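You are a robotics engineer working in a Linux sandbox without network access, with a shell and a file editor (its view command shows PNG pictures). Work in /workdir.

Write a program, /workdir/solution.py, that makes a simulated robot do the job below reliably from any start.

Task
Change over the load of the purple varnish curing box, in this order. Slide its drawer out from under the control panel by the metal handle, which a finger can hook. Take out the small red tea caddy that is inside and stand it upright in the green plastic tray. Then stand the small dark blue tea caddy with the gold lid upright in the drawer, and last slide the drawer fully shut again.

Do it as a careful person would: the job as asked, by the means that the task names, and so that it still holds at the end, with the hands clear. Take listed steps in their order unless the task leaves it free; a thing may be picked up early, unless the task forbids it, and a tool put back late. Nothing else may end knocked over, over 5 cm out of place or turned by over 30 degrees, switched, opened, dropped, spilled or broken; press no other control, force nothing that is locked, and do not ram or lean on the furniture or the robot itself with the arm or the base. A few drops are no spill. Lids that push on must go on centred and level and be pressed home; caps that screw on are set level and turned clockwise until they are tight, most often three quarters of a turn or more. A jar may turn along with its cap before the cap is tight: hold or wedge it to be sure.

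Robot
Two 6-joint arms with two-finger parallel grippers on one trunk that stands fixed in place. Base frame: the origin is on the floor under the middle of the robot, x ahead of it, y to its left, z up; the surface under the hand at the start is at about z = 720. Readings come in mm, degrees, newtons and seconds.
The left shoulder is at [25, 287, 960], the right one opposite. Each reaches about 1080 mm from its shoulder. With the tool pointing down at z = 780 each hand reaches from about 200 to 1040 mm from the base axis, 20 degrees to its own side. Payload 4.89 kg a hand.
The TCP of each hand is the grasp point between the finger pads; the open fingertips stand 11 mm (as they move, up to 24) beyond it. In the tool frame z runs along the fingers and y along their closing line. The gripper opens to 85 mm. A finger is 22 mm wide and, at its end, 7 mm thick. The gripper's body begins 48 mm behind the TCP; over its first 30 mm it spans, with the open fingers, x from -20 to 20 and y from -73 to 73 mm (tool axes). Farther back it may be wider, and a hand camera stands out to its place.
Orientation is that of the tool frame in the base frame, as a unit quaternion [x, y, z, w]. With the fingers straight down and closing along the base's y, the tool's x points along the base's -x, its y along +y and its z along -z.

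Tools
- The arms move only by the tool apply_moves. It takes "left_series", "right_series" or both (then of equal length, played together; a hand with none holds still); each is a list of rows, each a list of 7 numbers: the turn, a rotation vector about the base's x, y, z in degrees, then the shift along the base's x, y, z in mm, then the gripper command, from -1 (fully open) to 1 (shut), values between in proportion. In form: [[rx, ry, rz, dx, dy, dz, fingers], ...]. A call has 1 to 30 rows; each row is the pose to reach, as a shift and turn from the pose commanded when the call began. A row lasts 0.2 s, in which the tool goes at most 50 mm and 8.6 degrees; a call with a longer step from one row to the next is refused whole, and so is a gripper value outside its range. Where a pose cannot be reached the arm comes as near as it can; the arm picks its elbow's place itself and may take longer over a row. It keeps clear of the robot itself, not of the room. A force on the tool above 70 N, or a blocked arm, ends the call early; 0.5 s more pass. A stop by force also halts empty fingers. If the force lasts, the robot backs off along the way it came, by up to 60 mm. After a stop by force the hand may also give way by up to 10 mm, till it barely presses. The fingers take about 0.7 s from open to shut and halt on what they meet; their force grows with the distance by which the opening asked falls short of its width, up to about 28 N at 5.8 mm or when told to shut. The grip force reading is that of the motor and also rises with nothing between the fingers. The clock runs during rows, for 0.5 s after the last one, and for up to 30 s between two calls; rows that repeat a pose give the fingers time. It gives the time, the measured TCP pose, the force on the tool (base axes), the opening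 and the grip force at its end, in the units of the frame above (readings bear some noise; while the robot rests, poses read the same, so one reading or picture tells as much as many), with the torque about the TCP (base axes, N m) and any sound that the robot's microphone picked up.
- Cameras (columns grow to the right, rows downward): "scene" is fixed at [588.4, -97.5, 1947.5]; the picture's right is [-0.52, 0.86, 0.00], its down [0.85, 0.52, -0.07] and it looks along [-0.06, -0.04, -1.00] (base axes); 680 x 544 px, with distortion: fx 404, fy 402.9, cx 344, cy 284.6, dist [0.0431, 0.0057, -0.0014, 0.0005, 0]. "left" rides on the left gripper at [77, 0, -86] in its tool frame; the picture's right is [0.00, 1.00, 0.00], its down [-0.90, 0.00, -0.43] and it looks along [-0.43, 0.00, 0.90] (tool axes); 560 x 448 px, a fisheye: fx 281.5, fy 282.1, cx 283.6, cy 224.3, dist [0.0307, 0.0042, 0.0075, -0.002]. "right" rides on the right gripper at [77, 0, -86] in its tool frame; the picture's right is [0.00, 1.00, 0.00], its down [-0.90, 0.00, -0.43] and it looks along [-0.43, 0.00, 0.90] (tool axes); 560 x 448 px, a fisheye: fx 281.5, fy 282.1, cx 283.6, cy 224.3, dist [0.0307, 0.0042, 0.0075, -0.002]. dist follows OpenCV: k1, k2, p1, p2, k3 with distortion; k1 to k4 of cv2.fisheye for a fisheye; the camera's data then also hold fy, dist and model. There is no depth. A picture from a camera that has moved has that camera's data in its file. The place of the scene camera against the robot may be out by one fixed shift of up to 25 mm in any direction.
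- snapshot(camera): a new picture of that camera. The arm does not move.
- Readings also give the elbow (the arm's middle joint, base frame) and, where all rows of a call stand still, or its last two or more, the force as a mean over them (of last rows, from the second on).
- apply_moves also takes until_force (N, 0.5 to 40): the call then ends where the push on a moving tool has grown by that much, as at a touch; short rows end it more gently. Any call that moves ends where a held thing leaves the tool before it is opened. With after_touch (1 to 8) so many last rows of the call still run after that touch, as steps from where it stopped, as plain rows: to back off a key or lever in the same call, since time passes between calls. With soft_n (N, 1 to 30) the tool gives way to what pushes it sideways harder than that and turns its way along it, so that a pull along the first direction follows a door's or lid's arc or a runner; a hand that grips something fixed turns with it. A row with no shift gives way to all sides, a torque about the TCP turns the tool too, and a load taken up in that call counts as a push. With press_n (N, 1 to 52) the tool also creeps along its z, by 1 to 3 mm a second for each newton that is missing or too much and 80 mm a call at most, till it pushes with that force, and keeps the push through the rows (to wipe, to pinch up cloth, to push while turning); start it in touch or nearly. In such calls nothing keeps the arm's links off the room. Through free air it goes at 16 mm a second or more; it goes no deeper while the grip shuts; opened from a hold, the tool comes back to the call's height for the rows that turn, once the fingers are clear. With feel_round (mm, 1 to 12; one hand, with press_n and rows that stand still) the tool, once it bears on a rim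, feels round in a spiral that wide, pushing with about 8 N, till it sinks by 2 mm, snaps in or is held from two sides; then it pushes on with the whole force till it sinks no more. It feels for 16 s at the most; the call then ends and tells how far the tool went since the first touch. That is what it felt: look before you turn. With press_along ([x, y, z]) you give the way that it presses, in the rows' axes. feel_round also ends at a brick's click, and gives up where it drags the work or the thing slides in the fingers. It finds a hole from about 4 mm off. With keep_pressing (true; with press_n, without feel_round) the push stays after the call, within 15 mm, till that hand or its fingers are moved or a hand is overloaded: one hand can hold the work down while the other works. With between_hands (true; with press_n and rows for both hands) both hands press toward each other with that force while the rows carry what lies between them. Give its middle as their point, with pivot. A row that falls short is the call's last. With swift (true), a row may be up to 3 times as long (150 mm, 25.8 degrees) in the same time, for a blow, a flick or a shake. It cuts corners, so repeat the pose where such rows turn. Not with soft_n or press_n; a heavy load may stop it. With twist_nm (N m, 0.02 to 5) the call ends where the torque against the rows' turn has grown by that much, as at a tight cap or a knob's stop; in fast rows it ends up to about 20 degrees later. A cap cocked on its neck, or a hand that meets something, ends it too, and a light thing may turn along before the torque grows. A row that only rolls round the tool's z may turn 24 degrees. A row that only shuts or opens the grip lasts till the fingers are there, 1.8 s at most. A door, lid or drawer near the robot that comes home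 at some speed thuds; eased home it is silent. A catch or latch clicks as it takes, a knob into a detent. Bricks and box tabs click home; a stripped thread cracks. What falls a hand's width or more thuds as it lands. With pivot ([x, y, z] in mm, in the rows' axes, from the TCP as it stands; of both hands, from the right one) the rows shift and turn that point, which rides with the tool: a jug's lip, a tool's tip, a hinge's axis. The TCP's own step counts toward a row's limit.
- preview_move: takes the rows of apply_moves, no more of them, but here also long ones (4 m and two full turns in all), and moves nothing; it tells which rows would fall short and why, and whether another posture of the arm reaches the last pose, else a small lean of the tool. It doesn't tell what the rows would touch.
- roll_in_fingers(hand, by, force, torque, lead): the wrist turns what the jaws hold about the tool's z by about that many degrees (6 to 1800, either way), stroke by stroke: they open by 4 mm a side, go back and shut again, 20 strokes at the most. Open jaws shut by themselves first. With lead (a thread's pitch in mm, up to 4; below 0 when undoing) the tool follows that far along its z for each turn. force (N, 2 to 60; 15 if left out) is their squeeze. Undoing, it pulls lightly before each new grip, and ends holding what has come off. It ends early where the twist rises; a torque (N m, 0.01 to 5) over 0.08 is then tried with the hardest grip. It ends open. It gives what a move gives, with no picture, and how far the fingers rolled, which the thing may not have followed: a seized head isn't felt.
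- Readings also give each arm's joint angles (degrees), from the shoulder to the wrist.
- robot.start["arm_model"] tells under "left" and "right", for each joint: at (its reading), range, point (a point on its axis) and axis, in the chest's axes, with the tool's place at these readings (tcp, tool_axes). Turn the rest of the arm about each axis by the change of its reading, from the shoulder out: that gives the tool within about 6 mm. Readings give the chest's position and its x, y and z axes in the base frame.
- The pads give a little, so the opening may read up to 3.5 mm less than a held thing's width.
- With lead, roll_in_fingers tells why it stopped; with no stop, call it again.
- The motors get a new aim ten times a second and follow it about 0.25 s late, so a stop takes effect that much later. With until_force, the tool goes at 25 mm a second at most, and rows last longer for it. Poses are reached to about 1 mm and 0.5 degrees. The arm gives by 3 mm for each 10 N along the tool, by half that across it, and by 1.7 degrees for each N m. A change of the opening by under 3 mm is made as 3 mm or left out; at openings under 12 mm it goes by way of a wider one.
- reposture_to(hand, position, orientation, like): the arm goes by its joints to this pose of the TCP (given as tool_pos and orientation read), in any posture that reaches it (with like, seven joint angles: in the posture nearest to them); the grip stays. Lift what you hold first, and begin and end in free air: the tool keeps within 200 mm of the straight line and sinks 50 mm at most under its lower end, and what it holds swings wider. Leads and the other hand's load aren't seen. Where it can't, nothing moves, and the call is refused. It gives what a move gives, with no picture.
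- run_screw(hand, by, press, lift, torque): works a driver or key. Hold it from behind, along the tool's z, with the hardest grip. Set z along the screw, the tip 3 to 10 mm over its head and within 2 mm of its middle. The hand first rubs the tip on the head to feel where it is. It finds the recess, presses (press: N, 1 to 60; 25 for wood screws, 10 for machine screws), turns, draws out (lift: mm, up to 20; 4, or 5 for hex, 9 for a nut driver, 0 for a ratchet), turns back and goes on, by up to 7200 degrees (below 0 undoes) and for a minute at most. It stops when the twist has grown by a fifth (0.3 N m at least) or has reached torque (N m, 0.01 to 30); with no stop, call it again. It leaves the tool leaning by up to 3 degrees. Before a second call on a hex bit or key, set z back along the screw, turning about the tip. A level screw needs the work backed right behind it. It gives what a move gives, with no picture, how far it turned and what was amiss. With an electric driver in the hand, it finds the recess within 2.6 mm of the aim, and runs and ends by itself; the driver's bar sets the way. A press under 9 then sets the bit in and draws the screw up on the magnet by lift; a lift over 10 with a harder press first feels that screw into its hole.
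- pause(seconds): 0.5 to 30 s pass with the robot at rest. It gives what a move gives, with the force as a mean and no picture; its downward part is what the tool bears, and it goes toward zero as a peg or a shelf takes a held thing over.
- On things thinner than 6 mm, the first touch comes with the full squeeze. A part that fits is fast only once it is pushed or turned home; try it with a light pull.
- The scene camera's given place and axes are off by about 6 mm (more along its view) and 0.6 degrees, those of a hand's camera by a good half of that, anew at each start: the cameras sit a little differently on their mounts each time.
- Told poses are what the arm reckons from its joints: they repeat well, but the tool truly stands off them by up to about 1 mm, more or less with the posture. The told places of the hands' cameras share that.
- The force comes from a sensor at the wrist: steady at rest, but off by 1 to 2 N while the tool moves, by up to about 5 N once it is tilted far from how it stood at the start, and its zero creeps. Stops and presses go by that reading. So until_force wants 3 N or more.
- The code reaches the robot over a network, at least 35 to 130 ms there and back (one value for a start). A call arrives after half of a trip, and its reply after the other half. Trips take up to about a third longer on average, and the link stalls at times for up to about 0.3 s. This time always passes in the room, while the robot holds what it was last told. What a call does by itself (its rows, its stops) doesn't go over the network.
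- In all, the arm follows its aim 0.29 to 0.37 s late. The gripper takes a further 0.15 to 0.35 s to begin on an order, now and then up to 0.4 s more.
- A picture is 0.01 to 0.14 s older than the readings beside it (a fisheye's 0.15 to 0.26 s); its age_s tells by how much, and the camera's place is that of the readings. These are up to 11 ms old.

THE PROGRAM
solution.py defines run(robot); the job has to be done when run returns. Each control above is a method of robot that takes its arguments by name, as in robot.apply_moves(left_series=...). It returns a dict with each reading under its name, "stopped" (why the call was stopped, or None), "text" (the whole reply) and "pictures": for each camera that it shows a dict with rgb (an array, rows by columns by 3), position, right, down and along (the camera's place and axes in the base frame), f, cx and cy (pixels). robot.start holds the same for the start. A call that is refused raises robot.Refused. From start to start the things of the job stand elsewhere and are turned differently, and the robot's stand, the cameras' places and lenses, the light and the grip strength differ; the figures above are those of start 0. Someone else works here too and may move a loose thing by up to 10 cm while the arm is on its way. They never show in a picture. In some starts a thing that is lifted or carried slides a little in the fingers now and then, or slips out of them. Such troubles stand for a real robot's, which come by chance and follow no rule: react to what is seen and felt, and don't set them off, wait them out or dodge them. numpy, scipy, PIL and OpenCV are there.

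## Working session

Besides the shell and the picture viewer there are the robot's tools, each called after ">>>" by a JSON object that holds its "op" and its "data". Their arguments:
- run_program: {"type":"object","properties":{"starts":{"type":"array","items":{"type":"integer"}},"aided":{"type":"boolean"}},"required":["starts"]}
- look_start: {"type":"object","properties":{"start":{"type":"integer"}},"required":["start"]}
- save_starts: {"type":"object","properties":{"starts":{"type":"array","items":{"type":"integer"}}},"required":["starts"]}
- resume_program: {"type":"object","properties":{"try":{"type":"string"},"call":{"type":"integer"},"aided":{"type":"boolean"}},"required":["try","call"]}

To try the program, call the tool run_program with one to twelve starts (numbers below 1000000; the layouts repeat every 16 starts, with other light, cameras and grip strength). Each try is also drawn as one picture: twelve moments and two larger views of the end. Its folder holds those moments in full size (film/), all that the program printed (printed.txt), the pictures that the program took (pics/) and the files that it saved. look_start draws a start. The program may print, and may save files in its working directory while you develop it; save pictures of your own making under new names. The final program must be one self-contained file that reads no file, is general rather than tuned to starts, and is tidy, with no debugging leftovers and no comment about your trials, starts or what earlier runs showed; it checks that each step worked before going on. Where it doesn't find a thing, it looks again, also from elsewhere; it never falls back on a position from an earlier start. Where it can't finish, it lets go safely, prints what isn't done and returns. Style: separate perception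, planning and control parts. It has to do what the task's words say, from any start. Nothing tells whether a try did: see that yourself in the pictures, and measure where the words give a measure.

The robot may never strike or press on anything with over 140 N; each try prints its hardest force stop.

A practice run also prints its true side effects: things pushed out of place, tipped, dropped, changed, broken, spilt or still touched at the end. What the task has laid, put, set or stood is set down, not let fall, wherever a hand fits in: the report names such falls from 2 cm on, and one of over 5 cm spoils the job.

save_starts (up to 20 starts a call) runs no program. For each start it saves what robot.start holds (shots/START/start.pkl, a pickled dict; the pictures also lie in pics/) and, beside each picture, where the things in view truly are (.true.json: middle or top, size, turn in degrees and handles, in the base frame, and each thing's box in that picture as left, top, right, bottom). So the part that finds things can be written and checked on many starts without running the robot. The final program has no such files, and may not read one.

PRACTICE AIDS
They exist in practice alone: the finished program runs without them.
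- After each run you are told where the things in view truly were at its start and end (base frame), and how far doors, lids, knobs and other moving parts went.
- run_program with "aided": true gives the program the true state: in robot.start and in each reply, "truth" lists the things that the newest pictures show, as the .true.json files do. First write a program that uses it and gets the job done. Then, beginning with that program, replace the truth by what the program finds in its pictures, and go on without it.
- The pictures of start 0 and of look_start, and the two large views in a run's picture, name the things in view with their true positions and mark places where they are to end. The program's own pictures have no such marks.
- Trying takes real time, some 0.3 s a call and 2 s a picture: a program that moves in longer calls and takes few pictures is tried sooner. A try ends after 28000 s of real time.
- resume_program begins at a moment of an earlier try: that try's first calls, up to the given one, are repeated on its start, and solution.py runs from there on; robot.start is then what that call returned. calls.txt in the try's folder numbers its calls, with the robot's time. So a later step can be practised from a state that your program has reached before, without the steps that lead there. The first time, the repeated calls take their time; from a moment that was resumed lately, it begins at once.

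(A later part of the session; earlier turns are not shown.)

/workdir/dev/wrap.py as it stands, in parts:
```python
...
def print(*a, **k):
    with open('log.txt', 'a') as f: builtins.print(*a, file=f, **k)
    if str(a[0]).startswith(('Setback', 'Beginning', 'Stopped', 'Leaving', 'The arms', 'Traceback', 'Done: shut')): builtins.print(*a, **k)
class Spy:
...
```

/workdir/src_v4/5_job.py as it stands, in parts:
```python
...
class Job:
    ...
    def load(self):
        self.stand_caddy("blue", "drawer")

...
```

>>> {"op": "run_program", "data": {"starts": [40,41,42,43,44,45,46,47,48,49,50,51], "aided": true}}

```text
start 40: the program ran to its end; ended at 270 s after 116 calls; force stops 0; side effects: none; picture: runs/015_start40/film.png
truly, at the start (base frame, mm): varnish curing box drawer middle [1110.0, 0.0, 775.0], slid to 0.0 (shut 0.0, open 200.0); pass tray top [335.0, 22.0, 724.0], turned -99.0 degrees; small tea caddy middle [660.0, -444.0, 738.0], turned 69.0 degrees; varnish curing box drawer compartment top [1164.0, 0.0, 752.0], turned -90.0 degrees; empty bobbin middle [700.0, -142.0, 733.0], turned 97.0 degrees; foam pad middle [620.0, 280.0, 728.0]; ribbon winder crank middle [923.0, 335.0, 820.0], turned to 0.0 degrees (shut 0.0, open 360.0); empty bobbin middle [700.0, 28.0, 733.0], turned -24.0 degrees; empty bobbin middle [700.0, -57.0, 733.0], turned -172.0 degrees; varnish curing box power switch middle [1028.0, 120.0, 895.0], turned to 0.0 degrees (shut 0.0, open 90.0); ribbon winder zero button middle [854.0, 440.0, 758.0], slid to -0.0 (shut 0.0, open 5.0); drawer gift box middle [670.0, 500.0, 745.0], turned -90.0 degrees; gift box drawer middle [668.0, 500.0, 736.0], slid to 0.0 (shut 0.0, open 90.0); varnish curing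 box start button middle [1034.0, 40.0, 902.0], slid to -0.0 (shut 0.0, open 5.0); reject tray middle [400.0, 380.0, 755.0], turned -92.0 degrees
truly, at the end (base frame, mm): varnish curing box drawer middle [1110.0, 0.0, 775.0], slid to 0.0 (shut 0.0, open 200.0); small tea caddy middle [330.0, 67.0, 742.0], turned -61.0 degrees; pass tray top [335.0, 22.0, 724.0], turned -99.0 degrees; reject tray middle [400.0, 380.0, 755.0], turned -92.0 degrees; gift box lid middle [560.0, 730.0, 736.0], turned -91.0 degrees; drawer gift box middle [670.0, 500.0, 745.0], turned -90.0 degrees; gift box drawer middle [668.0, 500.0, 736.0], slid to 0.0 (shut 0.0, open 90.0)
truly, parts that move: varnish curing box drawer slides from 0 (shut) to 200 (open) mm: 0 at the start, 0 to 200 on the way, 0 at the end; ribbon winder crank turns from 0 (shut) to 360 (open) degrees: 0 at the start, 0 to 0 on the way, 0 at the end; varnish curing box power switch turns from 0 (shut) to 90 (open) degrees: 0 at the start, 0 to 0 on the way, 0 at the end; ribbon winder zero button slides from 0 (shut) to 5 (open) mm: -0 at the start, -0 to -0 on the way, -0 at the end; gift box drawer slides from 0 (shut) to 90 (open) mm: 0 at the start, 0 to 0 on the way, 0 at the end; varnish curing box start button slides from 0 (shut) to 5 (open) mm: -0 at the start, -0 to -0 on the way, -0 at the end; ribbon winder bobbin cup turns from 0 (shut) to 360 (open) degrees: 0 at the start, 0 to 0 on the way, 0 at the end
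Done: shutting the drawer.

start 41: the program ran to its end; ended at 341 s after 140 calls; force stops 0; side effects: none; picture: runs/015_start41/film.png
truly, at the start (base frame, mm): varnish curing box drawer middle [1110.0, 50.0, 775.0], slid to 0.0 (shut 0.0, open 200.0); small tea caddy middle [1098.0, -11.0, 770.0], turned 56.0 degrees; pass tray top [392.0, -26.0, 724.0], turned 159.0 degrees; small tea caddy middle [768.0, -319.0, 738.0], turned -17.0 degrees; foam pad middle [620.0, 330.0, 728.0]; empty bobbin middle [700.0, -118.0, 733.0], turned 97.0 degrees; empty bobbin middle [700.0, 52.0, 733.0], turned -24.0 degrees; empty bobbin middle [700.0, -33.0, 733.0], turned -172.0 degrees; passed tray middle [392.0, -26.0, 755.0], turned 159.0 degrees; ribbon winder crank middle [923.0, 385.0, 820.0], turned to 0.0 degrees (shut 0.0, open 360.0); reject tray middle [400.0, 430.0, 755.0], turned -92.0 degrees; drawer gift box middle [670.0, 550.0, 745.0], turned -90.0 degrees; gift box drawer middle [668.0, 550.0, 736.0], slid to 0.0 (shut 0.0, open 90.0); ribbon winder zero button middle [854.0, 490.0, 758.0], slid to -0.0 (shut 0.0, open 5.0); varnish curing box power switch middle [1028.0, 170.0, 895.0], turned to 0.0 degrees (shut 0.0, open 90.0)
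truly, at the end (base frame, mm): varnish curing box drawer middle [1110.0, 50.0, 775.0], slid to 0.0 (shut 0.0, open 200.0); small tea caddy middle [398.0, -29.0, 742.0], turned 55.0 degrees; pass tray top [392.0, -26.0, 724.0], turned 159.0 degrees; small tea caddy middle [1090.0, 1.0, 770.0], turned -15.0 degrees; reject tray middle [400.0, 430.0, 755.0], turned -92.0 degrees; drawer gift box middle [670.0, 550.0, 745.0], turned -90.0 degrees
truly, parts that move: varnish curing box drawer slides from 0 (shut) to 200 (open) mm: 0 at the start, 0 to 200 on the way, 0 at the end; ribbon winder crank turns from 0 (shut) to 360 (open) degrees: 0 at the start, 0 to 0 on the way, 0 at the end; gift box drawer slides from 0 (shut) to 90 (open) mm: 0 at the start, 0 to 0 on the way, 0 at the end; ribbon winder zero button slides from 0 (shut) to 5 (open) mm: -0 at the start, -0 to -0 on the way, -0 at the end; varnish curing box power switch turns from 0 (shut) to 90 (open) degrees: 0 at the start, 0 to 0 on the way, 0 at the end; ribbon winder bobbin cup turns from 0 (shut) to 360 (open) degrees: 0 at the start, 0 to 0 on the way, 0 at the end; varnish curing box start button slides from 0 (shut) to 5 (open) mm: -0 at the start, -0 to -0 on the way, -0 at the end
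Setback: what the right hand held slipped from its fingers.
Setback: what the right hand held slipped from its fingers.
Done: shutting the drawer.

start 42: the program ran to its end; ended at 247 s after 112 calls; force stops 0; side effects: none; picture: runs/015_start42/film.png
truly, at the start (base frame, mm): varnish curing box drawer middle [1110.0, 50.0, 775.0], slid to 0.0 (shut 0.0, open 200.0); pass tray top [450.0, 12.0, 724.0], turned -144.0 degrees; small tea caddy middle [646.0, -394.0, 738.0], turned 159.0 degrees; foam pad middle [620.0, 330.0, 728.0]; empty bobbin middle [700.0, 89.0, 733.0], turned -24.0 degrees; empty bobbin middle [700.0, -81.0, 733.0], turned 97.0 degrees; empty bobbin middle [700.0, 4.0, 733.0], turned -172.0 degrees; ribbon winder crank middle [923.0, 385.0, 820.0], turned to 0.0 degrees (shut 0.0, open 360.0); passed tray middle [450.0, 12.0, 755.0], turned -144.0 degrees; varnish curing box power switch middle [1028.0, 170.0, 895.0], turned to 0.0 degrees (shut 0.0, open 90.0); reject tray middle [400.0, 430.0, 755.0], turned -92.0 degrees; drawer gift box middle [670.0, 550.0, 745.0], turned -90.0 degrees; ribbon winder zero button middle [854.0, 490.0, 758.0], slid to -0.0 (shut 0.0, open 5.0); varnish curing box start button middle [1034.0, 90.0, 902.0], slid to -0.0 (shut 0.0, open 5.0); gift box drawer middle [668.0, 550.0, 736.0], slid to 0.0 (shut 0.0, open 90.0)
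truly, at the end (base frame, mm): varnish curing box drawer middle [1110.0, 50.0, 775.0], slid to 0.0 (shut 0.0, open 200.0); small tea caddy middle [447.0, 10.0, 742.0], turned -54.0 degrees; pass tray top [450.0, 12.0, 724.0], turned -144.0 degrees; small tea caddy middle [1156.0, 17.0, 770.0], turned 158.0 degrees; reject tray middle [400.0, 430.0, 755.0], turned -92.0 degrees; gift box lid middle [560.0, 780.0, 736.0], turned -91.0 degrees; drawer gift box middle [670.0, 550.0, 745.0], turned -90.0 degrees; gift box drawer middle [668.0, 550.0, 736.0], slid to 0.0 (shut 0.0, open 90.0)
truly, parts that move: varnish curing box drawer slides from 0 (shut) to 200 (open) mm: 0 at the start, 0 to 200 on the way, 0 at the end; ribbon winder crank turns from 0 (shut) to 360 (open) degrees: 0 at the start, 0 to 0 on the way, 0 at the end; varnish curing box power switch turns from 0 (shut) to 90 (open) degrees: 0 at the start, 0 to 0 on the way, 0 at the end; ribbon winder zero button slides from 0 (shut) to 5 (open) mm: -0 at the start, -0 to -0 on the way, -0 at the end; varnish curing box start button slides from 0 (shut) to 5 (open) mm: -0 at the start, -0 to -0 on the way, -0 at the end; gift box drawer slides from 0 (shut) to 90 (open) mm: 0 at the start, 0 to 0 on the way, 0 at the end; ribbon winder bobbin cup turns from 0 (shut) to 360 (open) degrees: 0 at the start, 0 to 0 on the way, 0 at the end
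Done: shutting the drawer.

start 43: the program ran to its end; ended at 285 s after 125 calls; force stops 0; side effects: none; picture: runs/015_start43/film.png
truly, at the start (base frame, mm): varnish curing box drawer middle [1110.0, 50.0, 775.0], slid to 0.0 (shut 0.0, open 200.0); small tea caddy middle [1184.0, 145.0, 770.0], turned 102.0 degrees; pass tray top [501.0, 56.0, 724.0], turned -86.0 degrees; small tea caddy middle [834.0, -495.0, 738.0], turned -6.0 degrees; passed tray middle [501.0, 56.0, 755.0], turned -86.0 degrees; foam pad middle [620.0, 330.0, 728.0]; empty bobbin middle [795.0, 135.0, 733.0], turned -172.0 degrees; empty bobbin middle [795.0, 220.0, 733.0], turned -24.0 degrees; empty bobbin middle [795.0, 50.0, 733.0], turned 97.0 degrees; reject tray middle [400.0, 430.0, 755.0], turned -92.0 degrees
truly, at the end (base frame, mm): varnish curing box drawer middle [1110.0, 50.0, 775.0], slid to 0.0 (shut 0.0, open 200.0); small tea caddy middle [491.0, 113.0, 742.0], turned 124.0 degrees; pass tray top [501.0, 56.0, 724.0], turned -86.0 degrees; small tea caddy middle [1087.0, 3.0, 770.0], turned -7.0 degrees; reject tray middle [400.0, 430.0, 755.0], turned -92.0 degrees; gift box lid middle [560.0, 780.0, 736.0], turned -91.0 degrees; drawer gift box middle [670.0, 550.0, 745.0], turned -90.0 degrees; gift box drawer middle [668.0, 550.0, 736.0], slid to 0.0 (shut 0.0, open 90.0)
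truly, parts that move: varnish curing box drawer slides from 0 (shut) to 200 (open) mm: 0 at the start, 0 to 200 on the way, 0 at the end; gift box drawer slides from 0 (shut) to 90 (open) mm: 0 at the start, 0 to 0 on the way, 0 at the end; ribbon winder crank turns from 0 (shut) to 360 (open) degrees: 0 at the start, 0 to 0 on the way, 0 at the end; ribbon winder zero button slides from 0 (shut) to 5 (open) mm: -0 at the start, -0 to -0 on the way, -0 at the end; varnish curing box power switch turns from 0 (shut) to 90 (open) degrees: 0 at the start, 0 to 0 on the way, 0 at the end; varnish curing box start button slides from 0 (shut) to 5 (open) mm: -0 at the start, -0 to -0 on the way, -0 at the end; ribbon winder bobbin cup turns from 0 (shut) to 360 (open) degrees: 0 at the start, 0 to 0 on the way, 0 at the end
Setback: what the left hand held slipped from its fingers.
Done: shutting the drawer.

start 44: the program ran to its end; ended at 264 s after 120 calls; force stops 0; side effects: none; picture: runs/015_start44/film.png
truly, at the start (base frame, mm): varnish curing box drawer middle [1060.0, 50.0, 775.0], slid to 0.0 (shut 0.0, open 200.0); small tea caddy middle [1123.0, -32.0, 770.0], turned -36.0 degrees; pass tray top [383.0, 47.0, 724.0], turned 8.0 degrees; small tea caddy middle [931.0, -577.0, 738.0], turned 60.0 degrees; varnish curing box drawer compartment top [1114.0, 50.0, 752.0], turned -90.0 degrees; empty bobbin middle [650.0, 58.0, 733.0], turned -24.0 degrees; empty bobbin middle [650.0, -112.0, 733.0], turned 97.0 degrees; empty bobbin middle [650.0, -27.0, 733.0], turned -172.0 degrees; foam pad middle [570.0, 330.0, 728.0]; varnish curing box power switch middle [978.0, 170.0, 895.0], turned to 0.0 degrees (shut 0.0, open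 90.0); varnish curing box start button middle [984.0, 90.0, 902.0], slid to -0.0 (shut 0.0, open 5.0); passed tray middle [383.0, 47.0, 755.0], turned 8.0 degrees; ribbon winder crank middle [873.0, 385.0, 820.0], turned to 0.0 degrees (shut 0.0, open 360.0)
truly, at the end (base frame, mm): varnish curing box drawer middle [1060.0, 50.0, 775.0], slid to 0.0 (shut 0.0, open 200.0); small tea caddy middle [379.0, 45.0, 742.0], turned -20.0 degrees; pass tray top [383.0, 47.0, 724.0], turned 8.0 degrees; small tea caddy middle [1039.0, 52.0, 770.0], turned 59.0 degrees; reject tray middle [350.0, 430.0, 755.0], turned -92.0 degrees; drawer gift box middle [620.0, 550.0, 745.0], turned -90.0 degrees; gift box drawer middle [618.0, 550.0, 736.0], slid to 0.0 (shut 0.0, open 90.0); gift box lid middle [510.0, 780.0, 736.0], turned -91.0 degrees; foam pad middle [570.0, 330.0, 728.0]
truly, parts that move: varnish curing box drawer slides from 0 (shut) to 200 (open) mm: 0 at the start, 0 to 200 on the way, 0 at the end; varnish curing box power switch turns from 0 (shut) to 90 (open) degrees: 0 at the start, 0 to 0 on the way, 0 at the end; varnish curing box start button slides from 0 (shut) to 5 (open) mm: -0 at the start, -0 to -0 on the way, -0 at the end; ribbon winder crank turns from 0 (shut) to 360 (open) degrees: 0 at the start, 0 to 0 on the way, 0 at the end; gift box drawer slides from 0 (shut) to 90 (open) mm: 0 at the start, 0 to 0 on the way, 0 at the end; ribbon winder zero button slides from 0 (shut) to 5 (open) mm: -0 at the start, -0 to -0 on the way, -0 at the end; ribbon winder bobbin cup turns from 0 (shut) to 360 (open) degrees: 0 at the start, 0 to 0 on the way, 0 at the end
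Setback: the blue caddy has been moved.
Done: shutting the drawer.

start 45: the program ran to its end; ended at 243 s after 110 calls; force stops 0; side effects: none; picture: runs/015_start45/film.png
truly, at the start (base frame, mm): varnish curing box drawer middle [1110.0, 50.0, 775.0], slid to 0.0 (shut 0.0, open 200.0); small tea caddy middle [1116.0, 103.0, 770.0], turned -78.0 degrees; pass tray top [366.0, 116.0, 724.0], turned -156.0 degrees; small tea caddy middle [687.0, -344.0, 738.0], turned -58.0 degrees; empty bobbin middle [658.0, 220.0, 733.0], turned -24.0 degrees; foam pad middle [620.0, 330.0, 728.0]; empty bobbin middle [658.0, 135.0, 733.0], turned -172.0 degrees; empty bobbin middle [658.0, 50.0, 733.0], turned 97.0 degrees; ribbon winder crank middle [923.0, 385.0, 820.0], turned to 0.0 degrees (shut 0.0, open 360.0); passed tray middle [366.0, 116.0, 755.0], turned -156.0 degrees; reject tray middle [400.0, 430.0, 755.0], turned -92.0 degrees; drawer gift box middle [670.0, 550.0, 745.0], turned -90.0 degrees; gift box drawer middle [668.0, 550.0, 736.0], slid to 0.0 (shut 0.0, open 90.0); ribbon winder zero button middle [854.0, 490.0, 758.0], slid to -0.0 (shut 0.0, open 5.0); varnish curing box power switch middle [1028.0, 170.0, 895.0], turned to 0.0 degrees (shut 0.0, open 90.0)
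truly, at the end (base frame, mm): varnish curing box drawer middle [1110.0, 50.0, 775.0], slid to 0.0 (shut 0.0, open 200.0); small tea caddy middle [365.0, 117.0, 742.0], turned -77.0 degrees; pass tray top [366.0, 116.0, 724.0], turned -156.0 degrees; reject tray middle [400.0, 430.0, 755.0], turned -92.0 degrees; drawer gift box middle [670.0, 550.0, 745.0], turned -90.0 degrees; gift box drawer middle [668.0, 550.0, 736.0], slid to 0.0 (shut 0.0, open 90.0)
truly, parts that move: varnish curing box drawer slides from 0 (shut) to 200 (open) mm: 0 at the start, 0 to 200 on the way, 0 at the end; ribbon winder crank turns from 0 (shut) to 360 (open) degrees: 0 at the start, 0 to 0 on the way, 0 at the end; gift box drawer slides from 0 (shut) to 90 (open) mm: 0 at the start, 0 to 0 on the way, 0 at the end; ribbon winder zero button slides from 0 (shut) to 5 (open) mm: -0 at the start, -0 to -0 on the way, -0 at the end; varnish curing box power switch turns from 0 (shut) to 90 (open) degrees: 0 at the start, 0 to 0 on the way, 0 at the end; ribbon winder bobbin cup turns from 0 (shut) to 360 (open) degrees: 0 at the start, 0 to 0 on the way, 0 at the end; varnish curing box start button slides from 0 (shut) to 5 (open) mm: -0 at the start, -0 to -0 on the way, -0 at the end
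Done: shutting the drawer.

start 46: the program ran to its end; ended at 276 s after 120 calls; force stops 0; side effects: none; picture: runs/015_start46/film.png
truly, at the start (base frame, mm): varnish curing box drawer middle [1060.0, 50.0, 775.0], slid to 0.0 (shut 0.0, open 200.0); pass tray top [410.0, 106.0, 724.0], turned -157.0 degrees; small tea caddy middle [1008.0, -504.0, 738.0], turned -130.0 degrees; foam pad middle [570.0, 330.0, 728.0]; empty bobbin middle [732.0, 220.0, 733.0], turned -24.0 degrees; empty bobbin middle [732.0, 135.0, 733.0], turned -172.0 degrees; ribbon winder crank middle [873.0, 385.0, 820.0], turned to 0.0 degrees (shut 0.0, open 360.0); empty bobbin middle [732.0, 50.0, 733.0], turned 97.0 degrees; varnish curing box power switch middle [978.0, 170.0, 895.0], turned to 0.0 degrees (shut 0.0, open 90.0); ribbon winder zero button middle [804.0, 490.0, 758.0], slid to -0.0 (shut 0.0, open 5.0); passed tray middle [410.0, 106.0, 755.0], turned -157.0 degrees; drawer gift box middle [620.0, 550.0, 745.0], turned -90.0 degrees; gift box drawer middle [618.0, 550.0, 736.0], slid to 0.0 (shut 0.0, open 90.0); varnish curing box start button middle [984.0, 90.0, 902.0], slid to -0.0 (shut 0.0, open 5.0); reject tray middle [350.0, 430.0, 755.0], turned -92.0 degrees; ribbon winder bobbin cup middle [940.0, 500.0, 788.0], turned to 0.0 degrees (shut 0.0, open 360.0)
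truly, at the end (base frame, mm): varnish curing box drawer middle [1060.0, 50.0, 775.0], slid to 0.0 (shut 0.0, open 200.0); small tea caddy middle [417.0, 92.0, 742.0], turned -141.0 degrees; pass tray top [410.0, 106.0, 724.0], turned -157.0 degrees; small tea caddy middle [1038.0, 52.0, 770.0], turned -133.0 degrees; reject tray middle [350.0, 430.0, 755.0], turned -92.0 degrees; drawer gift box middle [620.0, 550.0, 745.0], turned -90.0 degrees; gift box drawer middle [618.0, 550.0, 736.0], slid to 0.0 (shut 0.0, open 90.0); gift box lid middle [510.0, 780.0, 736.0], turned -91.0 degrees; foam pad middle [570.0, 330.0, 728.0]
truly, parts that move: varnish curing box drawer slides from 0 (shut) to 200 (open) mm: 0 at the start, 0 to 200 on the way, 0 at the end; ribbon winder crank turns from 0 (shut) to 360 (open) degrees: 0 at the start, 0 to 0 on the way, 0 at the end; varnish curing box power switch turns from 0 (shut) to 90 (open) degrees: 0 at the start, 0 to 0 on the way, 0 at the end; ribbon winder zero button slides from 0 (shut) to 5 (open) mm: -0 at the start, -0 to -0 on the way, -0 at the end; gift box drawer slides from 0 (shut) to 90 (open) mm: 0 at the start, 0 to 0 on the way, 0 at the end; varnish curing box start button slides from 0 (shut) to 5 (open) mm: -0 at the start, -0 to -0 on the way, -0 at the end; ribbon winder bobbin cup turns from 0 (shut) to 360 (open) degrees: 0 at the start, 0 to 0 on the way, 0 at the end
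Setback: the blue caddy is no longer where it was.
Done: shutting the drawer.

start 47: the program ran to its end; ended at 266 s after 119 calls; force stops 0; side effects: none; picture: runs/015_start47/film.png
truly, at the start (base frame, mm): varnish curing box drawer middle [1060.0, 0.0, 775.0], slid to 0.0 (shut 0.0, open 200.0); small tea caddy middle [1051.0, 76.0, 770.0], turned -24.0 degrees; pass tray top [392.0, 43.0, 724.0], turned -151.0 degrees; small tea caddy middle [607.0, -365.0, 738.0], turned -123.0 degrees; foam pad middle [570.0, 280.0, 728.0]; empty bobbin middle [650.0, 69.0, 733.0], turned -24.0 degrees; passed tray middle [392.0, 43.0, 755.0], turned -151.0 degrees; empty bobbin middle [650.0, -101.0, 733.0], turned 97.0 degrees; empty bobbin middle [650.0, -16.0, 733.0], turned -172.0 degrees; reject tray middle [350.0, 380.0, 755.0], turned -92.0 degrees; ribbon winder crank middle [873.0, 335.0, 820.0], turned to 0.0 degrees (shut 0.0, open 360.0)
truly, at the end (base frame, mm): varnish curing box drawer middle [1060.0, 0.0, 775.0], slid to 0.0 (shut 0.0, open 200.0); small tea caddy middle [385.0, 59.0, 742.0], turned -23.0 degrees; pass tray top [392.0, 43.0, 724.0], turned -151.0 degrees; small tea caddy middle [1064.0, 4.0, 770.0], turned -129.0 degrees; reject tray middle [350.0, 380.0, 755.0], turned -92.0 degrees; gift box lid middle [510.0, 730.0, 736.0], turned -91.0 degrees; drawer gift box middle [620.0, 500.0, 745.0], turned -90.0 degrees; gift box drawer middle [618.0, 500.0, 736.0], slid to 0.0 (shut 0.0, open 90.0)
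truly, parts that move: varnish curing box drawer slides from 0 (shut) to 200 (open) mm: 0 at the start, 0 to 200 on the way, 0 at the end; ribbon winder crank turns from 0 (shut) to 360 (open) degrees: 0 at the start, 0 to 0 on the way, 0 at the end; gift box drawer slides from 0 (shut) to 90 (open) mm: 0 at the start, 0 to 0 on the way, 0 at the end; ribbon winder zero button slides from 0 (shut) to 5 (open) mm: -0 at the start, -0 to -0 on the way, -0 at the end; ribbon winder bobbin cup turns from 0 (shut) to 360 (open) degrees: 0 at the start, 0 to 0 on the way, 0 at the end; varnish curing box power switch turns from 0 (shut) to 90 (open) degrees: 0 at the start, 0 to 0 on the way, 0 at the end; varnish curing box start button slides from 0 (shut) to 5 (open) mm: -0 at the start, -0 to -0 on the way, -0 at the end
Setback: the blue caddy has been moved.
Done: shutting the drawer.

start 48: the program ran to its end; ended at 242 s after 109 calls; force stops 0; side effects: none; picture: runs/015_start48/film.png
truly, at the start (base frame, mm): varnish curing box drawer middle [1110.0, 50.0, 775.0], slid to 0.0 (shut 0.0, open 200.0); small tea caddy middle [1186.0, -52.0, 770.0], turned 83.0 degrees; pass tray top [328.0, 11.0, 724.0], turned -86.0 degrees; small tea caddy middle [948.0, -352.0, 738.0], turned 148.0 degrees; empty bobbin middle [620.0, 135.0, 733.0], turned -172.0 degrees; empty bobbin middle [620.0, 220.0, 733.0], turned -24.0 degrees; empty bobbin middle [620.0, 50.0, 733.0], turned 97.0 degrees; foam pad middle [620.0, 330.0, 728.0]; passed tray middle [328.0, 11.0, 755.0], turned -86.0 degrees; ribbon winder crank middle [923.0, 385.0, 820.0], turned to 0.0 degrees (shut 0.0, open 360.0); varnish curing box power switch middle [1028.0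, 170.0, 895.0], turned to 0.0 degrees (shut 0.0, open 90.0); reject tray middle [400.0, 430.0, 755.0], turned -92.0 degrees; varnish curing box start button middle [1033.0, 90.0, 902.0], slid to -0.0 (shut 0.0, open 5.0)
truly, at the end (base frame, mm): varnish curing box drawer middle [1110.0, 50.0, 775.0], slid to 0.0 (shut 0.0, open 200.0); small tea caddy middle [330.0, -38.0, 742.0], turned 53.0 degrees; pass tray top [328.0, 11.0, 724.0], turned -86.0 degrees; small tea caddy middle [1087.0, 2.0, 770.0], turned 149.0 degrees; reject tray middle [400.0, 430.0, 755.0], turned -92.0 degrees; gift box lid middle [560.0, 780.0, 736.0], turned -91.0 degrees; drawer gift box middle [670.0, 550.0, 745.0], turned -90.0 degrees; gift box drawer middle [668.0, 550.0, 736.0], slid to 0.0 (shut 0.0, open 90.0)
truly, parts that move: varnish curing box drawer slides from 0 (shut) to 200 (open) mm: 0 at the start, 0 to 200 on the way, 0 at the end; ribbon winder crank turns from 0 (shut) to 360 (open) degrees: 0 at the start, 0 to 0 on the way, 0 at the end; varnish curing box power switch turns from 0 (shut) to 90 (open) degrees: 0 at the start, 0 to 0 on the way, 0 at the end; varnish curing box start button slides from 0 (shut) to 5 (open) mm: -0 at the start, -0 to -0 on the way, -0 at the end; gift box drawer slides from 0 (shut) to 90 (open) mm: 0 at the start, 0 to 0 on the way, 0 at the end; ribbon winder zero button slides from 0 (shut) to 5 (open) mm: -0 at the start, -0 to -0 on the way, -0 at the end; ribbon winder bobbin cup turns from 0 (shut) to 360 (open) degrees: 0 at the start, 0 to 0 on the way, 0 at the end
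Done: shutting the drawer.

start 49: the program ran to its end; ended at 283 s after 122 calls; force stops 0; side effects: none; picture: runs/015_start49/film.png
truly, at the start (base frame, mm): varnish curing box drawer middle [1110.0, 50.0, 775.0], slid to 0.0 (shut 0.0, open 200.0); pass tray top [390.0, 49.0, 724.0], turned 70.0 degrees; small tea caddy middle [657.0, -482.0, 738.0], turned -162.0 degrees; empty bobbin middle [608.0, 135.0, 733.0], turned -172.0 degrees; empty bobbin middle [608.0, 220.0, 733.0], turned -24.0 degrees; empty bobbin middle [608.0, 50.0, 733.0], turned 97.0 degrees; foam pad middle [620.0, 330.0, 728.0]; passed tray middle [390.0, 49.0, 755.0], turned 70.0 degrees
truly, at the end (base frame, mm): varnish curing box drawer middle [1110.0, 50.0, 775.0], slid to 0.0 (shut 0.0, open 200.0); small tea caddy middle [411.0, 35.0, 742.0], turned -10.0 degrees; pass tray top [390.0, 49.0, 724.0], turned 70.0 degrees; small tea caddy middle [1089.0, 4.0, 770.0], turned -161.0 degrees; reject tray middle [400.0, 430.0, 755.0], turned -92.0 degrees; drawer gift box middle [670.0, 550.0, 745.0], turned -90.0 degrees
truly, parts that move: varnish curing box drawer slides from 0 (shut) to 200 (open) mm: 0 at the start, 0 to 200 on the way, 0 at the end; gift box drawer slides from 0 (shut) to 90 (open) mm: 0 at the start, 0 to 0 on the way, 0 at the end; ribbon winder crank turns from 0 (shut) to 360 (open) degrees: 0 at the start, 0 to 0 on the way, 0 at the end; ribbon winder zero button slides from 0 (shut) to 5 (open) mm: -0 at the start, -0 to -0 on the way, -0 at the end; varnish curing box power switch turns from 0 (shut) to 90 (open) degrees: 0 at the start, 0 to 0 on the way, 0 at the end; varnish curing box start button slides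 from 0 (shut) to 5 (open) mm: -0 at the start, -0 to -0 on the way, -0 at the end; ribbon winder bobbin cup turns from 0 (shut) to 360 (open) degrees: 0 at the start, 0 to 0 on the way, 0 at the end
Setback: the blue caddy has been moved.
Done: shutting the drawer.

start 50: the program ran to its end; ended at 245 s after 114 calls; force stops 0; side effects: none; picture: runs/015_start50/film.png
truly, at the start (base frame, mm): varnish curing box drawer middle [1060.0, 50.0, 775.0], slid to 0.0 (shut 0.0, open 200.0); small tea caddy middle [1021.0, -17.0, 770.0], turned -75.0 degrees; pass tray top [390.0, 17.0, 724.0], turned 96.0 degrees; small tea caddy middle [763.0, -404.0, 738.0], turned 114.0 degrees; empty bobbin middle [597.0, 220.0, 733.0], turned -24.0 degrees; ribbon winder crank middle [873.0, 385.0, 820.0], turned to 0.0 degrees (shut 0.0, open 360.0); foam pad middle [570.0, 330.0, 728.0]; empty bobbin middle [597.0, 135.0, 733.0], turned -172.0 degrees; varnish curing box power switch middle [978.0, 170.0, 895.0], turned to 0.0 degrees (shut 0.0, open 90.0); empty bobbin middle [597.0, 50.0, 733.0], turned 97.0 degrees; varnish curing box start button middle [984.0, 90.0, 902.0], slid to -0.0 (shut 0.0, open 5.0); ribbon winder zero button middle [804.0, 490.0, 758.0], slid to -0.0 (shut 0.0, open 5.0); drawer gift box middle [620.0, 550.0, 745.0], turned -90.0 degrees; gift box drawer middle [618.0, 550.0, 736.0], slid to 0.0 (shut 0.0, open 90.0)
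truly, at the end (base frame, mm): varnish curing box drawer middle [1060.0, 50.0, 775.0], slid to 0.0 (shut 0.0, open 200.0); small tea caddy middle [396.0, 15.0, 742.0], turned -75.0 degrees; pass tray top [390.0, 17.0, 724.0], turned 96.0 degrees; small tea caddy middle [1037.0, 53.0, 770.0], turned 107.0 degrees; reject tray middle [350.0, 430.0, 755.0], turned -92.0 degrees; drawer gift box middle [620.0, 550.0, 745.0], turned -90.0 degrees; foam pad middle [570.0, 330.0, 728.0]
truly, parts that move: varnish curing box drawer slides from 0 (shut) to 200 (open) mm: 0 at the start, 0 to 200 on the way, 0 at the end; ribbon winder crank turns from 0 (shut) to 360 (open) degrees: 0 at the start, 0 to 0 on the way, 0 at the end; varnish curing box power switch turns from 0 (shut) to 90 (open) degrees: 0 at the start, 0 to 0 on the way, 0 at the end; varnish curing box start button slides from 0 (shut) to 5 (open) mm: -0 at the start, -0 to -0 on the way, -0 at the end; ribbon winder zero button slides from 0 (shut) to 5 (open) mm: -0 at the start, -0 to -0 on the way, -0 at the end; gift box drawer slides from 0 (shut) to 90 (open) mm: 0 at the start, 0 to 0 on the way, 0 at the end; ribbon winder bobbin cup turns from 0 (shut) to 360 (open) degrees: 0 at the start, 0 to 0 on the way, 0 at the end
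Done: shutting the drawer.

start 51: the program ran to its end; ended at 248 s after 113 calls; force stops 0; side effects: none; picture: runs/015_start51/film.png
truly, at the start (base frame, mm): varnish curing box drawer middle [1060.0, 0.0, 775.0], slid to 0.0 (shut 0.0, open 200.0); small tea caddy middle [1020.0, -43.0, 770.0], turned 170.0 degrees; pass tray top [303.0, -77.0, 724.0], turned 92.0 degrees; small tea caddy middle [727.0, -352.0, 738.0], turned 118.0 degrees; empty bobbin middle [544.0, 170.0, 733.0], turned -24.0 degrees; empty bobbin middle [544.0, 85.0, 733.0], turned -172.0 degrees; foam pad middle [570.0, 280.0, 728.0]; empty bobbin middle [544.0, 0.0, 733.0], turned 97.0 degrees; reject tray middle [350.0, 380.0, 755.0], turned -92.0 degrees; ribbon winder crank middle [873.0, 335.0, 820.0], turned to 0.0 degrees (shut 0.0, open 360.0)
truly, at the end (base frame, mm): varnish curing box drawer middle [1060.0, 0.0, 775.0], slid to 0.0 (shut 0.0, open 200.0); small tea caddy middle [299.0, -86.0, 742.0], turned 169.0 degrees; pass tray top [303.0, -77.0, 724.0], turned 92.0 degrees; reject tray middle [350.0, 380.0, 755.0], turned -92.0 degrees; gift box lid middle [510.0, 730.0, 736.0], turned -91.0 degrees; drawer gift box middle [620.0, 500.0, 745.0], turned -90.0 degrees; gift box drawer middle [618.0, 500.0, 736.0], slid to 0.0 (shut 0.0, open 90.0)
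truly, parts that move: varnish curing box drawer slides from 0 (shut) to 200 (open) mm: 0 at the start, 0 to 200 on the way, 0 at the end; ribbon winder crank turns from 0 (shut) to 360 (open) degrees: 0 at the start, 0 to 0 on the way, 0 at the end; gift box drawer slides from 0 (shut) to 90 (open) mm: 0 at the start, 0 to 0 on the way, 0 at the end; ribbon winder zero button slides from 0 (shut) to 5 (open) mm: -0 at the start, -0 to -0 on the way, -0 at the end; ribbon winder bobbin cup turns from 0 (shut) to 360 (open) degrees: 0 at the start, 0 to 0 on the way, 0 at the end; varnish curing box power switch turns from 0 (shut) to 90 (open) degrees: 0 at the start, 0 to 0 on the way, 0 at the end; varnish curing box start button slides from 0 (shut) to 5 (open) mm: -0 at the start, -0 to -0 on the way, -0 at the end
Done: shutting the drawer.
```

```bash
cd /workdir && cat > dev/ends.py <<'EOF'
import sys, glob, pickle, numpy as np
for d in sorted(glob.glob(f'runs/{sys.argv[1]}_start*')):
    last = {}
    for p in sorted(glob.glob(d + '/v*.pkl')):
        for t in pickle.load(open(p, 'rb')).get('truth', []):
            key = t['name']
            if key == 'small tea caddy': key += ' in tray' if abs(t['centre'][2] - 742) < 2 else ' in drawer' if abs(t['centre'][2] - 770) < 2 else ' else'
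            last[key] = t
    tray = last['pass tray']; a = np.radians(tray['yaw']); r = last['small tea caddy in tray']; b = last['small tea caddy in drawer']
    off = (np.array(r['centre'][:2]) - tray['top'][:2]) @ np.array([[np.cos(a), -np.sin(a)], [np.sin(a), np.cos(a)]])
    print(d, 'tray size', tray.get('size'), 'red off', off.round(), 'tilt', r['tilt'], '| blue', b['centre'], 'tilt', b['tilt'], '| drawer', last['varnish curing box drawer']['now'], last.get('varnish curing box drawer compartment', {}).get('size'))
EOF
python3 dev/ends.py 015; grep -h "heard" runs/015_start*/log.txt | sed -E 's/.*(heard[^]]*).*/\1/' | sort | uniq -c; grep -c LEANT runs/015_start*/log.txt | grep -v ":0"
```

```text
runs/015_start40 tray size [294.0, 214.0] red off [-44. -12.] tilt 0 | blue [1085.0, 5.0, 770.0] tilt 0 | drawer 0.0 [288.0, 234.0]
runs/015_start41 tray size [294.0, 214.0] red off [-7.  1.] tilt 0 | blue [1090.0, 1.0, 770.0] tilt 0 | drawer 0.0 [288.0, 234.0]
runs/015_start42 tray size [294.0, 214.0] red off [ 4. -0.] tilt 0 | blue [1156.0, 17.0, 770.0] tilt 0 | drawer 0.0 [288.0, 234.0]
runs/015_start43 tray size [294.0, 214.0] red off [-58.  -6.] tilt 0 | blue [1087.0, 3.0, 770.0] tilt 0 | drawer 0.0 [288.0, 234.0]
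runs/015_start44 tray size [294.0, 214.0] red off [-4. -1.] tilt 0 | blue [1039.0, 52.0, 770.0] tilt 0 | drawer 0.0 [288.0, 234.0]
runs/015_start45 tray size [294.0, 214.0] red off [ 1. -1.] tilt 0 | blue [1090.0, 2.0, 770.0] tilt 0 | drawer 0.0 [288.0, 234.0]
runs/015_start46 tray size [294.0, 214.0] red off [-1. 16.] tilt 0 | blue [1038.0, 52.0, 770.0] tilt 0 | drawer 0.0 [288.0, 234.0]
runs/015_start47 tray size [294.0, 214.0] red off [ -2. -17.] tilt 0 | blue [1064.0, 4.0, 770.0] tilt 0 | drawer 0.0 [288.0, 234.0]
runs/015_start48 tray size [294.0, 214.0] red off [49. -1.] tilt 0 | blue [1087.0, 2.0, 770.0] tilt 0 | drawer 0.0 [288.0, 234.0]
runs/015_start49 tray size [294.0, 214.0] red off [ -6. -25.] tilt 0 | blue [1089.0, 4.0, 770.0] tilt 0 | drawer 0.0 [288.0, 234.0]
runs/015_start50 tray size [294.0, 214.0] red off [-3. -6.] tilt 0 | blue [1037.0, 53.0, 770.0] tilt 0 | drawer 0.0 [288.0, 234.0]
runs/015_start51 tray size [294.0, 214.0] red off [-9.  4.] tilt 0 | blue [1064.0, 1.0, 770.0] tilt 0 | drawer 0.0 [288.0, 234.0]
      5 heard: thud'
```

```bash
cd /workdir && cat > dev/chaos.py <<'EOF'

# ---------------- dev: false stops
_am = Spy.apply_moves
def _chaos(s, **k):
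    if not hasattr(s, 'rng'): s.rng = np.random.default_rng(int(abs(s.start['left_tool_pos'][0] * 10 + s.start['right_tool_pos'][1] * 1000)))
    key = 'left_series' if 'left_series' in k else 'right_series'
    u = s.rng.random()
    if len(k[key]) >= 4 and u < 0.14:
        k[key] = k[key][:max(1, len(k[key]) // 2)]
        r = dict(_am(s, **k))
        r['stopped'] = r['stopped'] or ('stopped in row 2: the held thing left the tool (FAKE)' if u < 0.08 else 'stopped in row 2: blocked (FAKE)')
        print('   FAKE', r['stopped'])
        return r
    return _am(s, **k)
Spy.apply_moves = _chaos
EOF
cat src/*.py dev/wrap.py dev/chaos.py > solution.py
```

```text
(no output)
```

>>> {"op": "run_program", "data": {"starts": [1,4,8,11,14], "aided": true}}

```text
start 1: the program ran to its end; ended at 620 s after 290 calls; force stops 0; side effects: none; picture: runs/016_start1/film.png
truly, at the start (base frame, mm): varnish curing box drawer middle [1110.0, 50.0, 775.0], slid to 0.0 (shut 0.0, open 200.0); pass tray top [390.0, 49.0, 724.0], turned 70.0 degrees; small tea caddy middle [657.0, -482.0, 738.0], turned -162.0 degrees; empty bobbin middle [608.0, 135.0, 733.0], turned -172.0 degrees; empty bobbin middle [608.0, 220.0, 733.0], turned -24.0 degrees; empty bobbin middle [608.0, 50.0, 733.0], turned 97.0 degrees; passed tray middle [390.0, 49.0, 755.0], turned 70.0 degrees; foam pad middle [620.0, 330.0, 728.0]; reject tray middle [400.0, 430.0, 755.0], turned -92.0 degrees
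truly, at the end (base frame, mm): varnish curing box drawer middle [1110.0, 50.0, 775.0], slid to 0.0 (shut 0.0, open 200.0); small tea caddy middle [391.0, -10.0, 742.0], turned -125.0 degrees; pass tray top [390.0, 49.0, 724.0], turned 70.0 degrees; small tea caddy middle [1089.0, 4.0, 770.0], turned 166.0 degrees; reject tray middle [400.0, 430.0, 755.0], turned -92.0 degrees; drawer gift box middle [670.0, 550.0, 745.0], turned -90.0 degrees
truly, parts that move: varnish curing box drawer slides from 0 (shut) to 200 (open) mm: 0 at the start, 0 to 200 on the way, 0 at the end; gift box drawer slides from 0 (shut) to 90 (open) mm: 0 at the start, 0 to 0 on the way, 0 at the end; ribbon winder crank turns from 0 (shut) to 360 (open) degrees: 0 at the start, 0 to 0 on the way, 0 at the end; ribbon winder zero button slides from 0 (shut) to 5 (open) mm: -0 at the start, -0 to -0 on the way, -0 at the end; varnish curing box power switch turns from 0 (shut) to 90 (open) degrees: 0 at the start, 0 to 0 on the way, 0 at the end; varnish curing box start button slides from 0 (shut) to 5 (open) mm: -0 at the start, -0 to -0 on the way, -0 at the end; ribbon winder bobbin cup turns from 0 (shut) to 360 (open) degrees: 0 at the start, 0 to 0 on the way, 0 at the end
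Setback: a finger met something before the handle.
Setback: the left arm was stopped in row 2: blocked (FAKE).
Setback: the left arm was stopped in row 2: blocked (FAKE).
Setback: the left arm was stopped in row 2: blocked (FAKE).
Setback: the left arm was stopped in row 2: blocked (FAKE).
Setback: the left arm was stopped in row 2: blocked (FAKE).
Setback: the arm met something over the red caddy.
Setback: the arm met something over the red caddy.
Setback: the left arm was stopped in row 2: blocked (FAKE).
Setback: the left arm was stopped in row 2: blocked (FAKE).
Setback: the arm met something over the red caddy.
Setback: the arm met something over the blue caddy.
Beginning the step anew: the left arm was stopped in row 2: blocked (FAKE).
Done: shutting the drawer.

start 4: the program ran to its end; ended at 495 s after 193 calls; force stops 0; side effects: small tea caddy was let fall 3 cm into its place; picture: runs/016_start4/film.png
truly, at the start (base frame, mm): varnish curing box drawer middle [1110.0, 50.0, 775.0], slid to 0.0 (shut 0.0, open 200.0); pass tray top [345.0, 91.0, 724.0], turned 81.0 degrees; small tea caddy middle [524.0, -375.0, 738.0], turned -2.0 degrees; empty bobbin middle [565.0, 220.0, 733.0], turned -24.0 degrees; empty bobbin middle [565.0, 135.0, 733.0], turned -172.0 degrees; empty bobbin middle [565.0, 50.0, 733.0], turned 97.0 degrees; foam pad middle [620.0, 330.0, 728.0]; passed tray middle [345.0, 91.0, 755.0], turned 81.0 degrees; reject tray middle [400.0, 430.0, 755.0], turned -92.0 degrees
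truly, at the end (base frame, mm): varnish curing box drawer middle [1110.0, 50.0, 775.0], slid to 0.0 (shut 0.0, open 200.0); small tea caddy middle [339.0, 99.0, 742.0], turned -15.0 degrees; pass tray top [345.0, 91.0, 724.0], turned 81.0 degrees; small tea caddy middle [1087.0, 2.0, 770.0], turned -33.0 degrees; reject tray middle [400.0, 430.0, 755.0], turned -92.0 degrees; gift box lid middle [560.0, 780.0, 736.0], turned -91.0 degrees; drawer gift box middle [670.0, 550.0, 745.0], turned -90.0 degrees; gift box drawer middle [668.0, 550.0, 736.0], slid to 0.0 (shut 0.0, open 90.0)
truly, parts that move: varnish curing box drawer slides from 0 (shut) to 200 (open) mm: 0 at the start, 0 to 200 on the way, 0 at the end; gift box drawer slides from 0 (shut) to 90 (open) mm: 0 at the start, 0 to 0 on the way, 0 at the end; ribbon winder zero button slides from 0 (shut) to 5 (open) mm: -0 at the start, -0 to -0 on the way, -0 at the end; varnish curing box start button slides from 0 (shut) to 5 (open) mm: -0 at the start, -0 to -0 on the way, -0 at the end; varnish curing box power switch turns from 0 (shut) to 90 (open) degrees: 0 at the start, 0 to 0 on the way, 0 at the end; ribbon winder crank turns from 0 (shut) to 360 (open) degrees: 0 at the start, 0 to 0 on the way, 0 at the end; ribbon winder bobbin cup turns from 0 (shut) to 360 (open) degrees: 0 at the start, 0 to 0 on the way, 0 at the end
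Setback: what the left hand held slipped from its fingers.
Setback: the blue caddy has been moved.
Setback: what the right hand held slipped from its fingers.
Leaving out one view: the right arm was stopped in row 2: blocked (FAKE).
Setback: the right arm was stopped in row 2: blocked (FAKE).
Setback: what the left hand held slipped from its fingers.
Beginning the step anew: the right arm was stopped in row 2: blocked (FAKE).
Setback: a finger met something before the handle.
Setback: the left arm was stopped in row 2: blocked (FAKE).
Done: shutting the drawer.

start 8: the program ran to its end; ended at 415 s after 177 calls; force stops 0; side effects: none; picture: runs/016_start8/film.png
truly, at the start (base frame, mm): varnish curing box drawer middle [1110.0, 0.0, 775.0], slid to 0.0 (shut 0.0, open 200.0); pass tray top [335.0, 22.0, 724.0], turned -99.0 degrees; small tea caddy middle [660.0, -444.0, 738.0], turned 69.0 degrees; empty bobbin middle [700.0, -142.0, 733.0], turned 97.0 degrees; foam pad middle [620.0, 280.0, 728.0]; empty bobbin middle [700.0, -57.0, 733.0], turned -172.0 degrees; empty bobbin middle [700.0, 28.0, 733.0], turned -24.0 degrees; reject tray middle [400.0, 380.0, 755.0], turned -92.0 degrees; passed tray middle [335.0, 22.0, 755.0], turned -99.0 degrees; ribbon winder crank middle [923.0, 335.0, 820.0], turned to 0.0 degrees (shut 0.0, open 360.0); drawer gift box middle [670.0, 500.0, 745.0], turned -90.0 degrees; gift box drawer middle [668.0, 500.0, 736.0], slid to 0.0 (shut 0.0, open 90.0)
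truly, at the end (base frame, mm): varnish curing box drawer middle [1110.0, 0.0, 775.0], slid to 0.0 (shut 0.0, open 200.0); small tea caddy middle [350.0, 22.0, 742.0], turned -53.0 degrees; pass tray top [335.0, 22.0, 724.0], turned -99.0 degrees; small tea caddy middle [1087.0, 0.0, 770.0], turned 73.0 degrees; reject tray middle [400.0, 380.0, 755.0], turned -92.0 degrees; gift box lid middle [560.0, 730.0, 736.0], turned -91.0 degrees; drawer gift box middle [670.0, 500.0, 745.0], turned -90.0 degrees; gift box drawer middle [668.0, 500.0, 736.0], slid to 0.0 (shut 0.0, open 90.0)
truly, parts that move: varnish curing box drawer slides from 0 (shut) to 200 (open) mm: 0 at the start, 0 to 200 on the way, 0 at the end; ribbon winder crank turns from 0 (shut) to 360 (open) degrees: 0 at the start, 0 to 0 on the way, 0 at the end; gift box drawer slides from 0 (shut) to 90 (open) mm: 0 at the start, 0 to 0 on the way, 0 at the end; ribbon winder zero button slides from 0 (shut) to 5 (open) mm: -0 at the start, -0 to -0 on the way, -0 at the end; varnish curing box power switch turns from 0 (shut) to 90 (open) degrees: 0 at the start, 0 to 0 on the way, 0 at the end; ribbon winder bobbin cup turns from 0 (shut) to 360 (open) degrees: 0 at the start, 0 to 0 on the way, 0 at the end; varnish curing box start button slides from 0 (shut) to 5 (open) mm: -0 at the start, -0 to -0 on the way, -0 at the end
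Beginning the step anew: the left arm was stopped in row 2: blocked (FAKE).
Setback: the red caddy is no longer where it was.
Setback: the right arm was stopped in row 2: blocked (FAKE).
Done: shutting the drawer.

start 11: the program ran to its end; ended at 460 s after 191 calls; force stops 0; side effects: none; picture: runs/016_start11/film.png
truly, at the start (base frame, mm): varnish curing box drawer middle [1110.0, 50.0, 775.0], slid to 0.0 (shut 0.0, open 200.0); pass tray top [501.0, 56.0, 724.0], turned -86.0 degrees; small tea caddy middle [834.0, -495.0, 738.0], turned -6.0 degrees; passed tray middle [501.0, 56.0, 755.0], turned -86.0 degrees; foam pad middle [620.0, 330.0, 728.0]; empty bobbin middle [795.0, 135.0, 733.0], turned -172.0 degrees; empty bobbin middle [795.0, 220.0, 733.0], turned -24.0 degrees; empty bobbin middle [795.0, 50.0, 733.0], turned 97.0 degrees; reject tray middle [400.0, 430.0, 755.0], turned -92.0 degrees
truly, at the end (base frame, mm): varnish curing box drawer middle [1110.0, 50.0, 775.0], slid to 0.0 (shut 0.0, open 200.0); small tea caddy middle [477.0, 50.0, 742.0], turned 103.0 degrees; pass tray top [501.0, 56.0, 724.0], turned -86.0 degrees; small tea caddy middle [1087.0, 3.0, 770.0], turned -6.0 degrees; reject tray middle [400.0, 430.0, 755.0], turned -92.0 degrees; drawer gift box middle [670.0, 550.0, 745.0], turned -90.0 degrees; gift box drawer middle [668.0, 550.0, 736.0], slid to 0.0 (shut 0.0, open 90.0)
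truly, parts that move: varnish curing box drawer slides from 0 (shut) to 200 (open) mm: 0 at the start, 0 to 200 on the way, 0 at the end; gift box drawer slides from 0 (shut) to 90 (open) mm: 0 at the start, 0 to 0 on the way, 0 at the end; ribbon winder crank turns from 0 (shut) to 360 (open) degrees: 0 at the start, 0 to 0 on the way, 0 at the end; ribbon winder zero button slides from 0 (shut) to 5 (open) mm: -0 at the start, -0 to -0 on the way, -0 at the end; varnish curing box power switch turns from 0 (shut) to 90 (open) degrees: 0 at the start, 0 to 0 on the way, 0 at the end; varnish curing box start button slides from 0 (shut) to 5 (open) mm: -0 at the start, -0 to -0 on the way, -0 at the end; ribbon winder bobbin cup turns from 0 (shut) to 360 (open) degrees: 0 at the start, 0 to 0 on the way, 0 at the end
Beginning the step anew: the left arm was stopped in row 2: blocked (FAKE).
Setback: the left arm was stopped in row 2: blocked (FAKE).
Setback: the left arm was stopped in row 2: blocked (FAKE).
Setback: the arm met something over the red caddy.
Setback: the arm met something over the red caddy.
Done: shutting the drawer.

start 14: the program ran to its end; ended at 260 s after 117 calls; force stops 0; side effects: none; picture: runs/016_start14/film.png
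truly, at the start (base frame, mm): varnish curing box drawer middle [1060.0, 50.0, 775.0], slid to 0.0 (shut 0.0, open 200.0); pass tray top [410.0, 106.0, 724.0], turned -157.0 degrees; small tea caddy middle [1008.0, -504.0, 738.0], turned -130.0 degrees; passed tray middle [410.0, 106.0, 755.0], turned -157.0 degrees; foam pad middle [570.0, 330.0, 728.0]; empty bobbin middle [732.0, 135.0, 733.0], turned -172.0 degrees; empty bobbin middle [732.0, 220.0, 733.0], turned -24.0 degrees; empty bobbin middle [732.0, 50.0, 733.0], turned 97.0 degrees
truly, at the end (base frame, mm): varnish curing box drawer middle [860.0, 50.0, 775.0], slid to 200.0 (shut 0.0, open 200.0); small tea caddy middle [463.0, 143.0, 742.0], turned -81.0 degrees; pass tray top [410.0, 106.0, 724.0], turned -157.0 degrees; small tea caddy middle [890.0, 56.0, 770.0], turned -74.0 degrees; varnish curing box drawer compartment top [914.0, 50.0, 752.0], turned -90.0 degrees; reject tray middle [350.0, 430.0, 755.0], turned -92.0 degrees; drawer gift box middle [620.0, 550.0, 745.0], turned -90.0 degrees; gift box drawer middle [618.0, 550.0, 736.0], slid to 0.0 (shut 0.0, open 90.0); gift box lid middle [510.0, 780.0, 736.0], turned -91.0 degrees; foam pad middle [570.0, 330.0, 728.0]
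truly, parts that move: varnish curing box drawer slides from 0 (shut) to 200 (open) mm: 0 at the start, 0 to 200 on the way, 200 at the end; gift box drawer slides from 0 (shut) to 90 (open) mm: 0 at the start, 0 to 0 on the way, 0 at the end; ribbon winder crank turns from 0 (shut) to 360 (open) degrees: 0 at the start, 0 to 0 on the way, 0 at the end; ribbon winder zero button slides from 0 (shut) to 5 (open) mm: -0 at the start, -0 to -0 on the way, -0 at the end; varnish curing box power switch turns from 0 (shut) to 90 (open) degrees: 0 at the start, 0 to 0 on the way, 0 at the end; ribbon winder bobbin cup turns from 0 (shut) to 360 (open) degrees: 0 at the start, 0 to 0 on the way, 0 at the end; varnish curing box start button slides from 0 (shut) to 5 (open) mm: -0 at the start, -0 to -0 on the way, -0 at the end
Beginning the step anew: the left arm was stopped in row 2: blocked (FAKE).
Setback: the arm met something over the red caddy.
Beginning the step anew: the left arm was stopped in row 2: blocked (FAKE).
Setback: the right arm was stopped in row 2: blocked (FAKE).
Beginning the step anew: the right arm was stopped in row 2: blocked (FAKE).
Stopped: the right arm was stopped in row 2: blocked (FAKE). Not done: standing the blue caddy in the drawer; shutting the drawer.
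```

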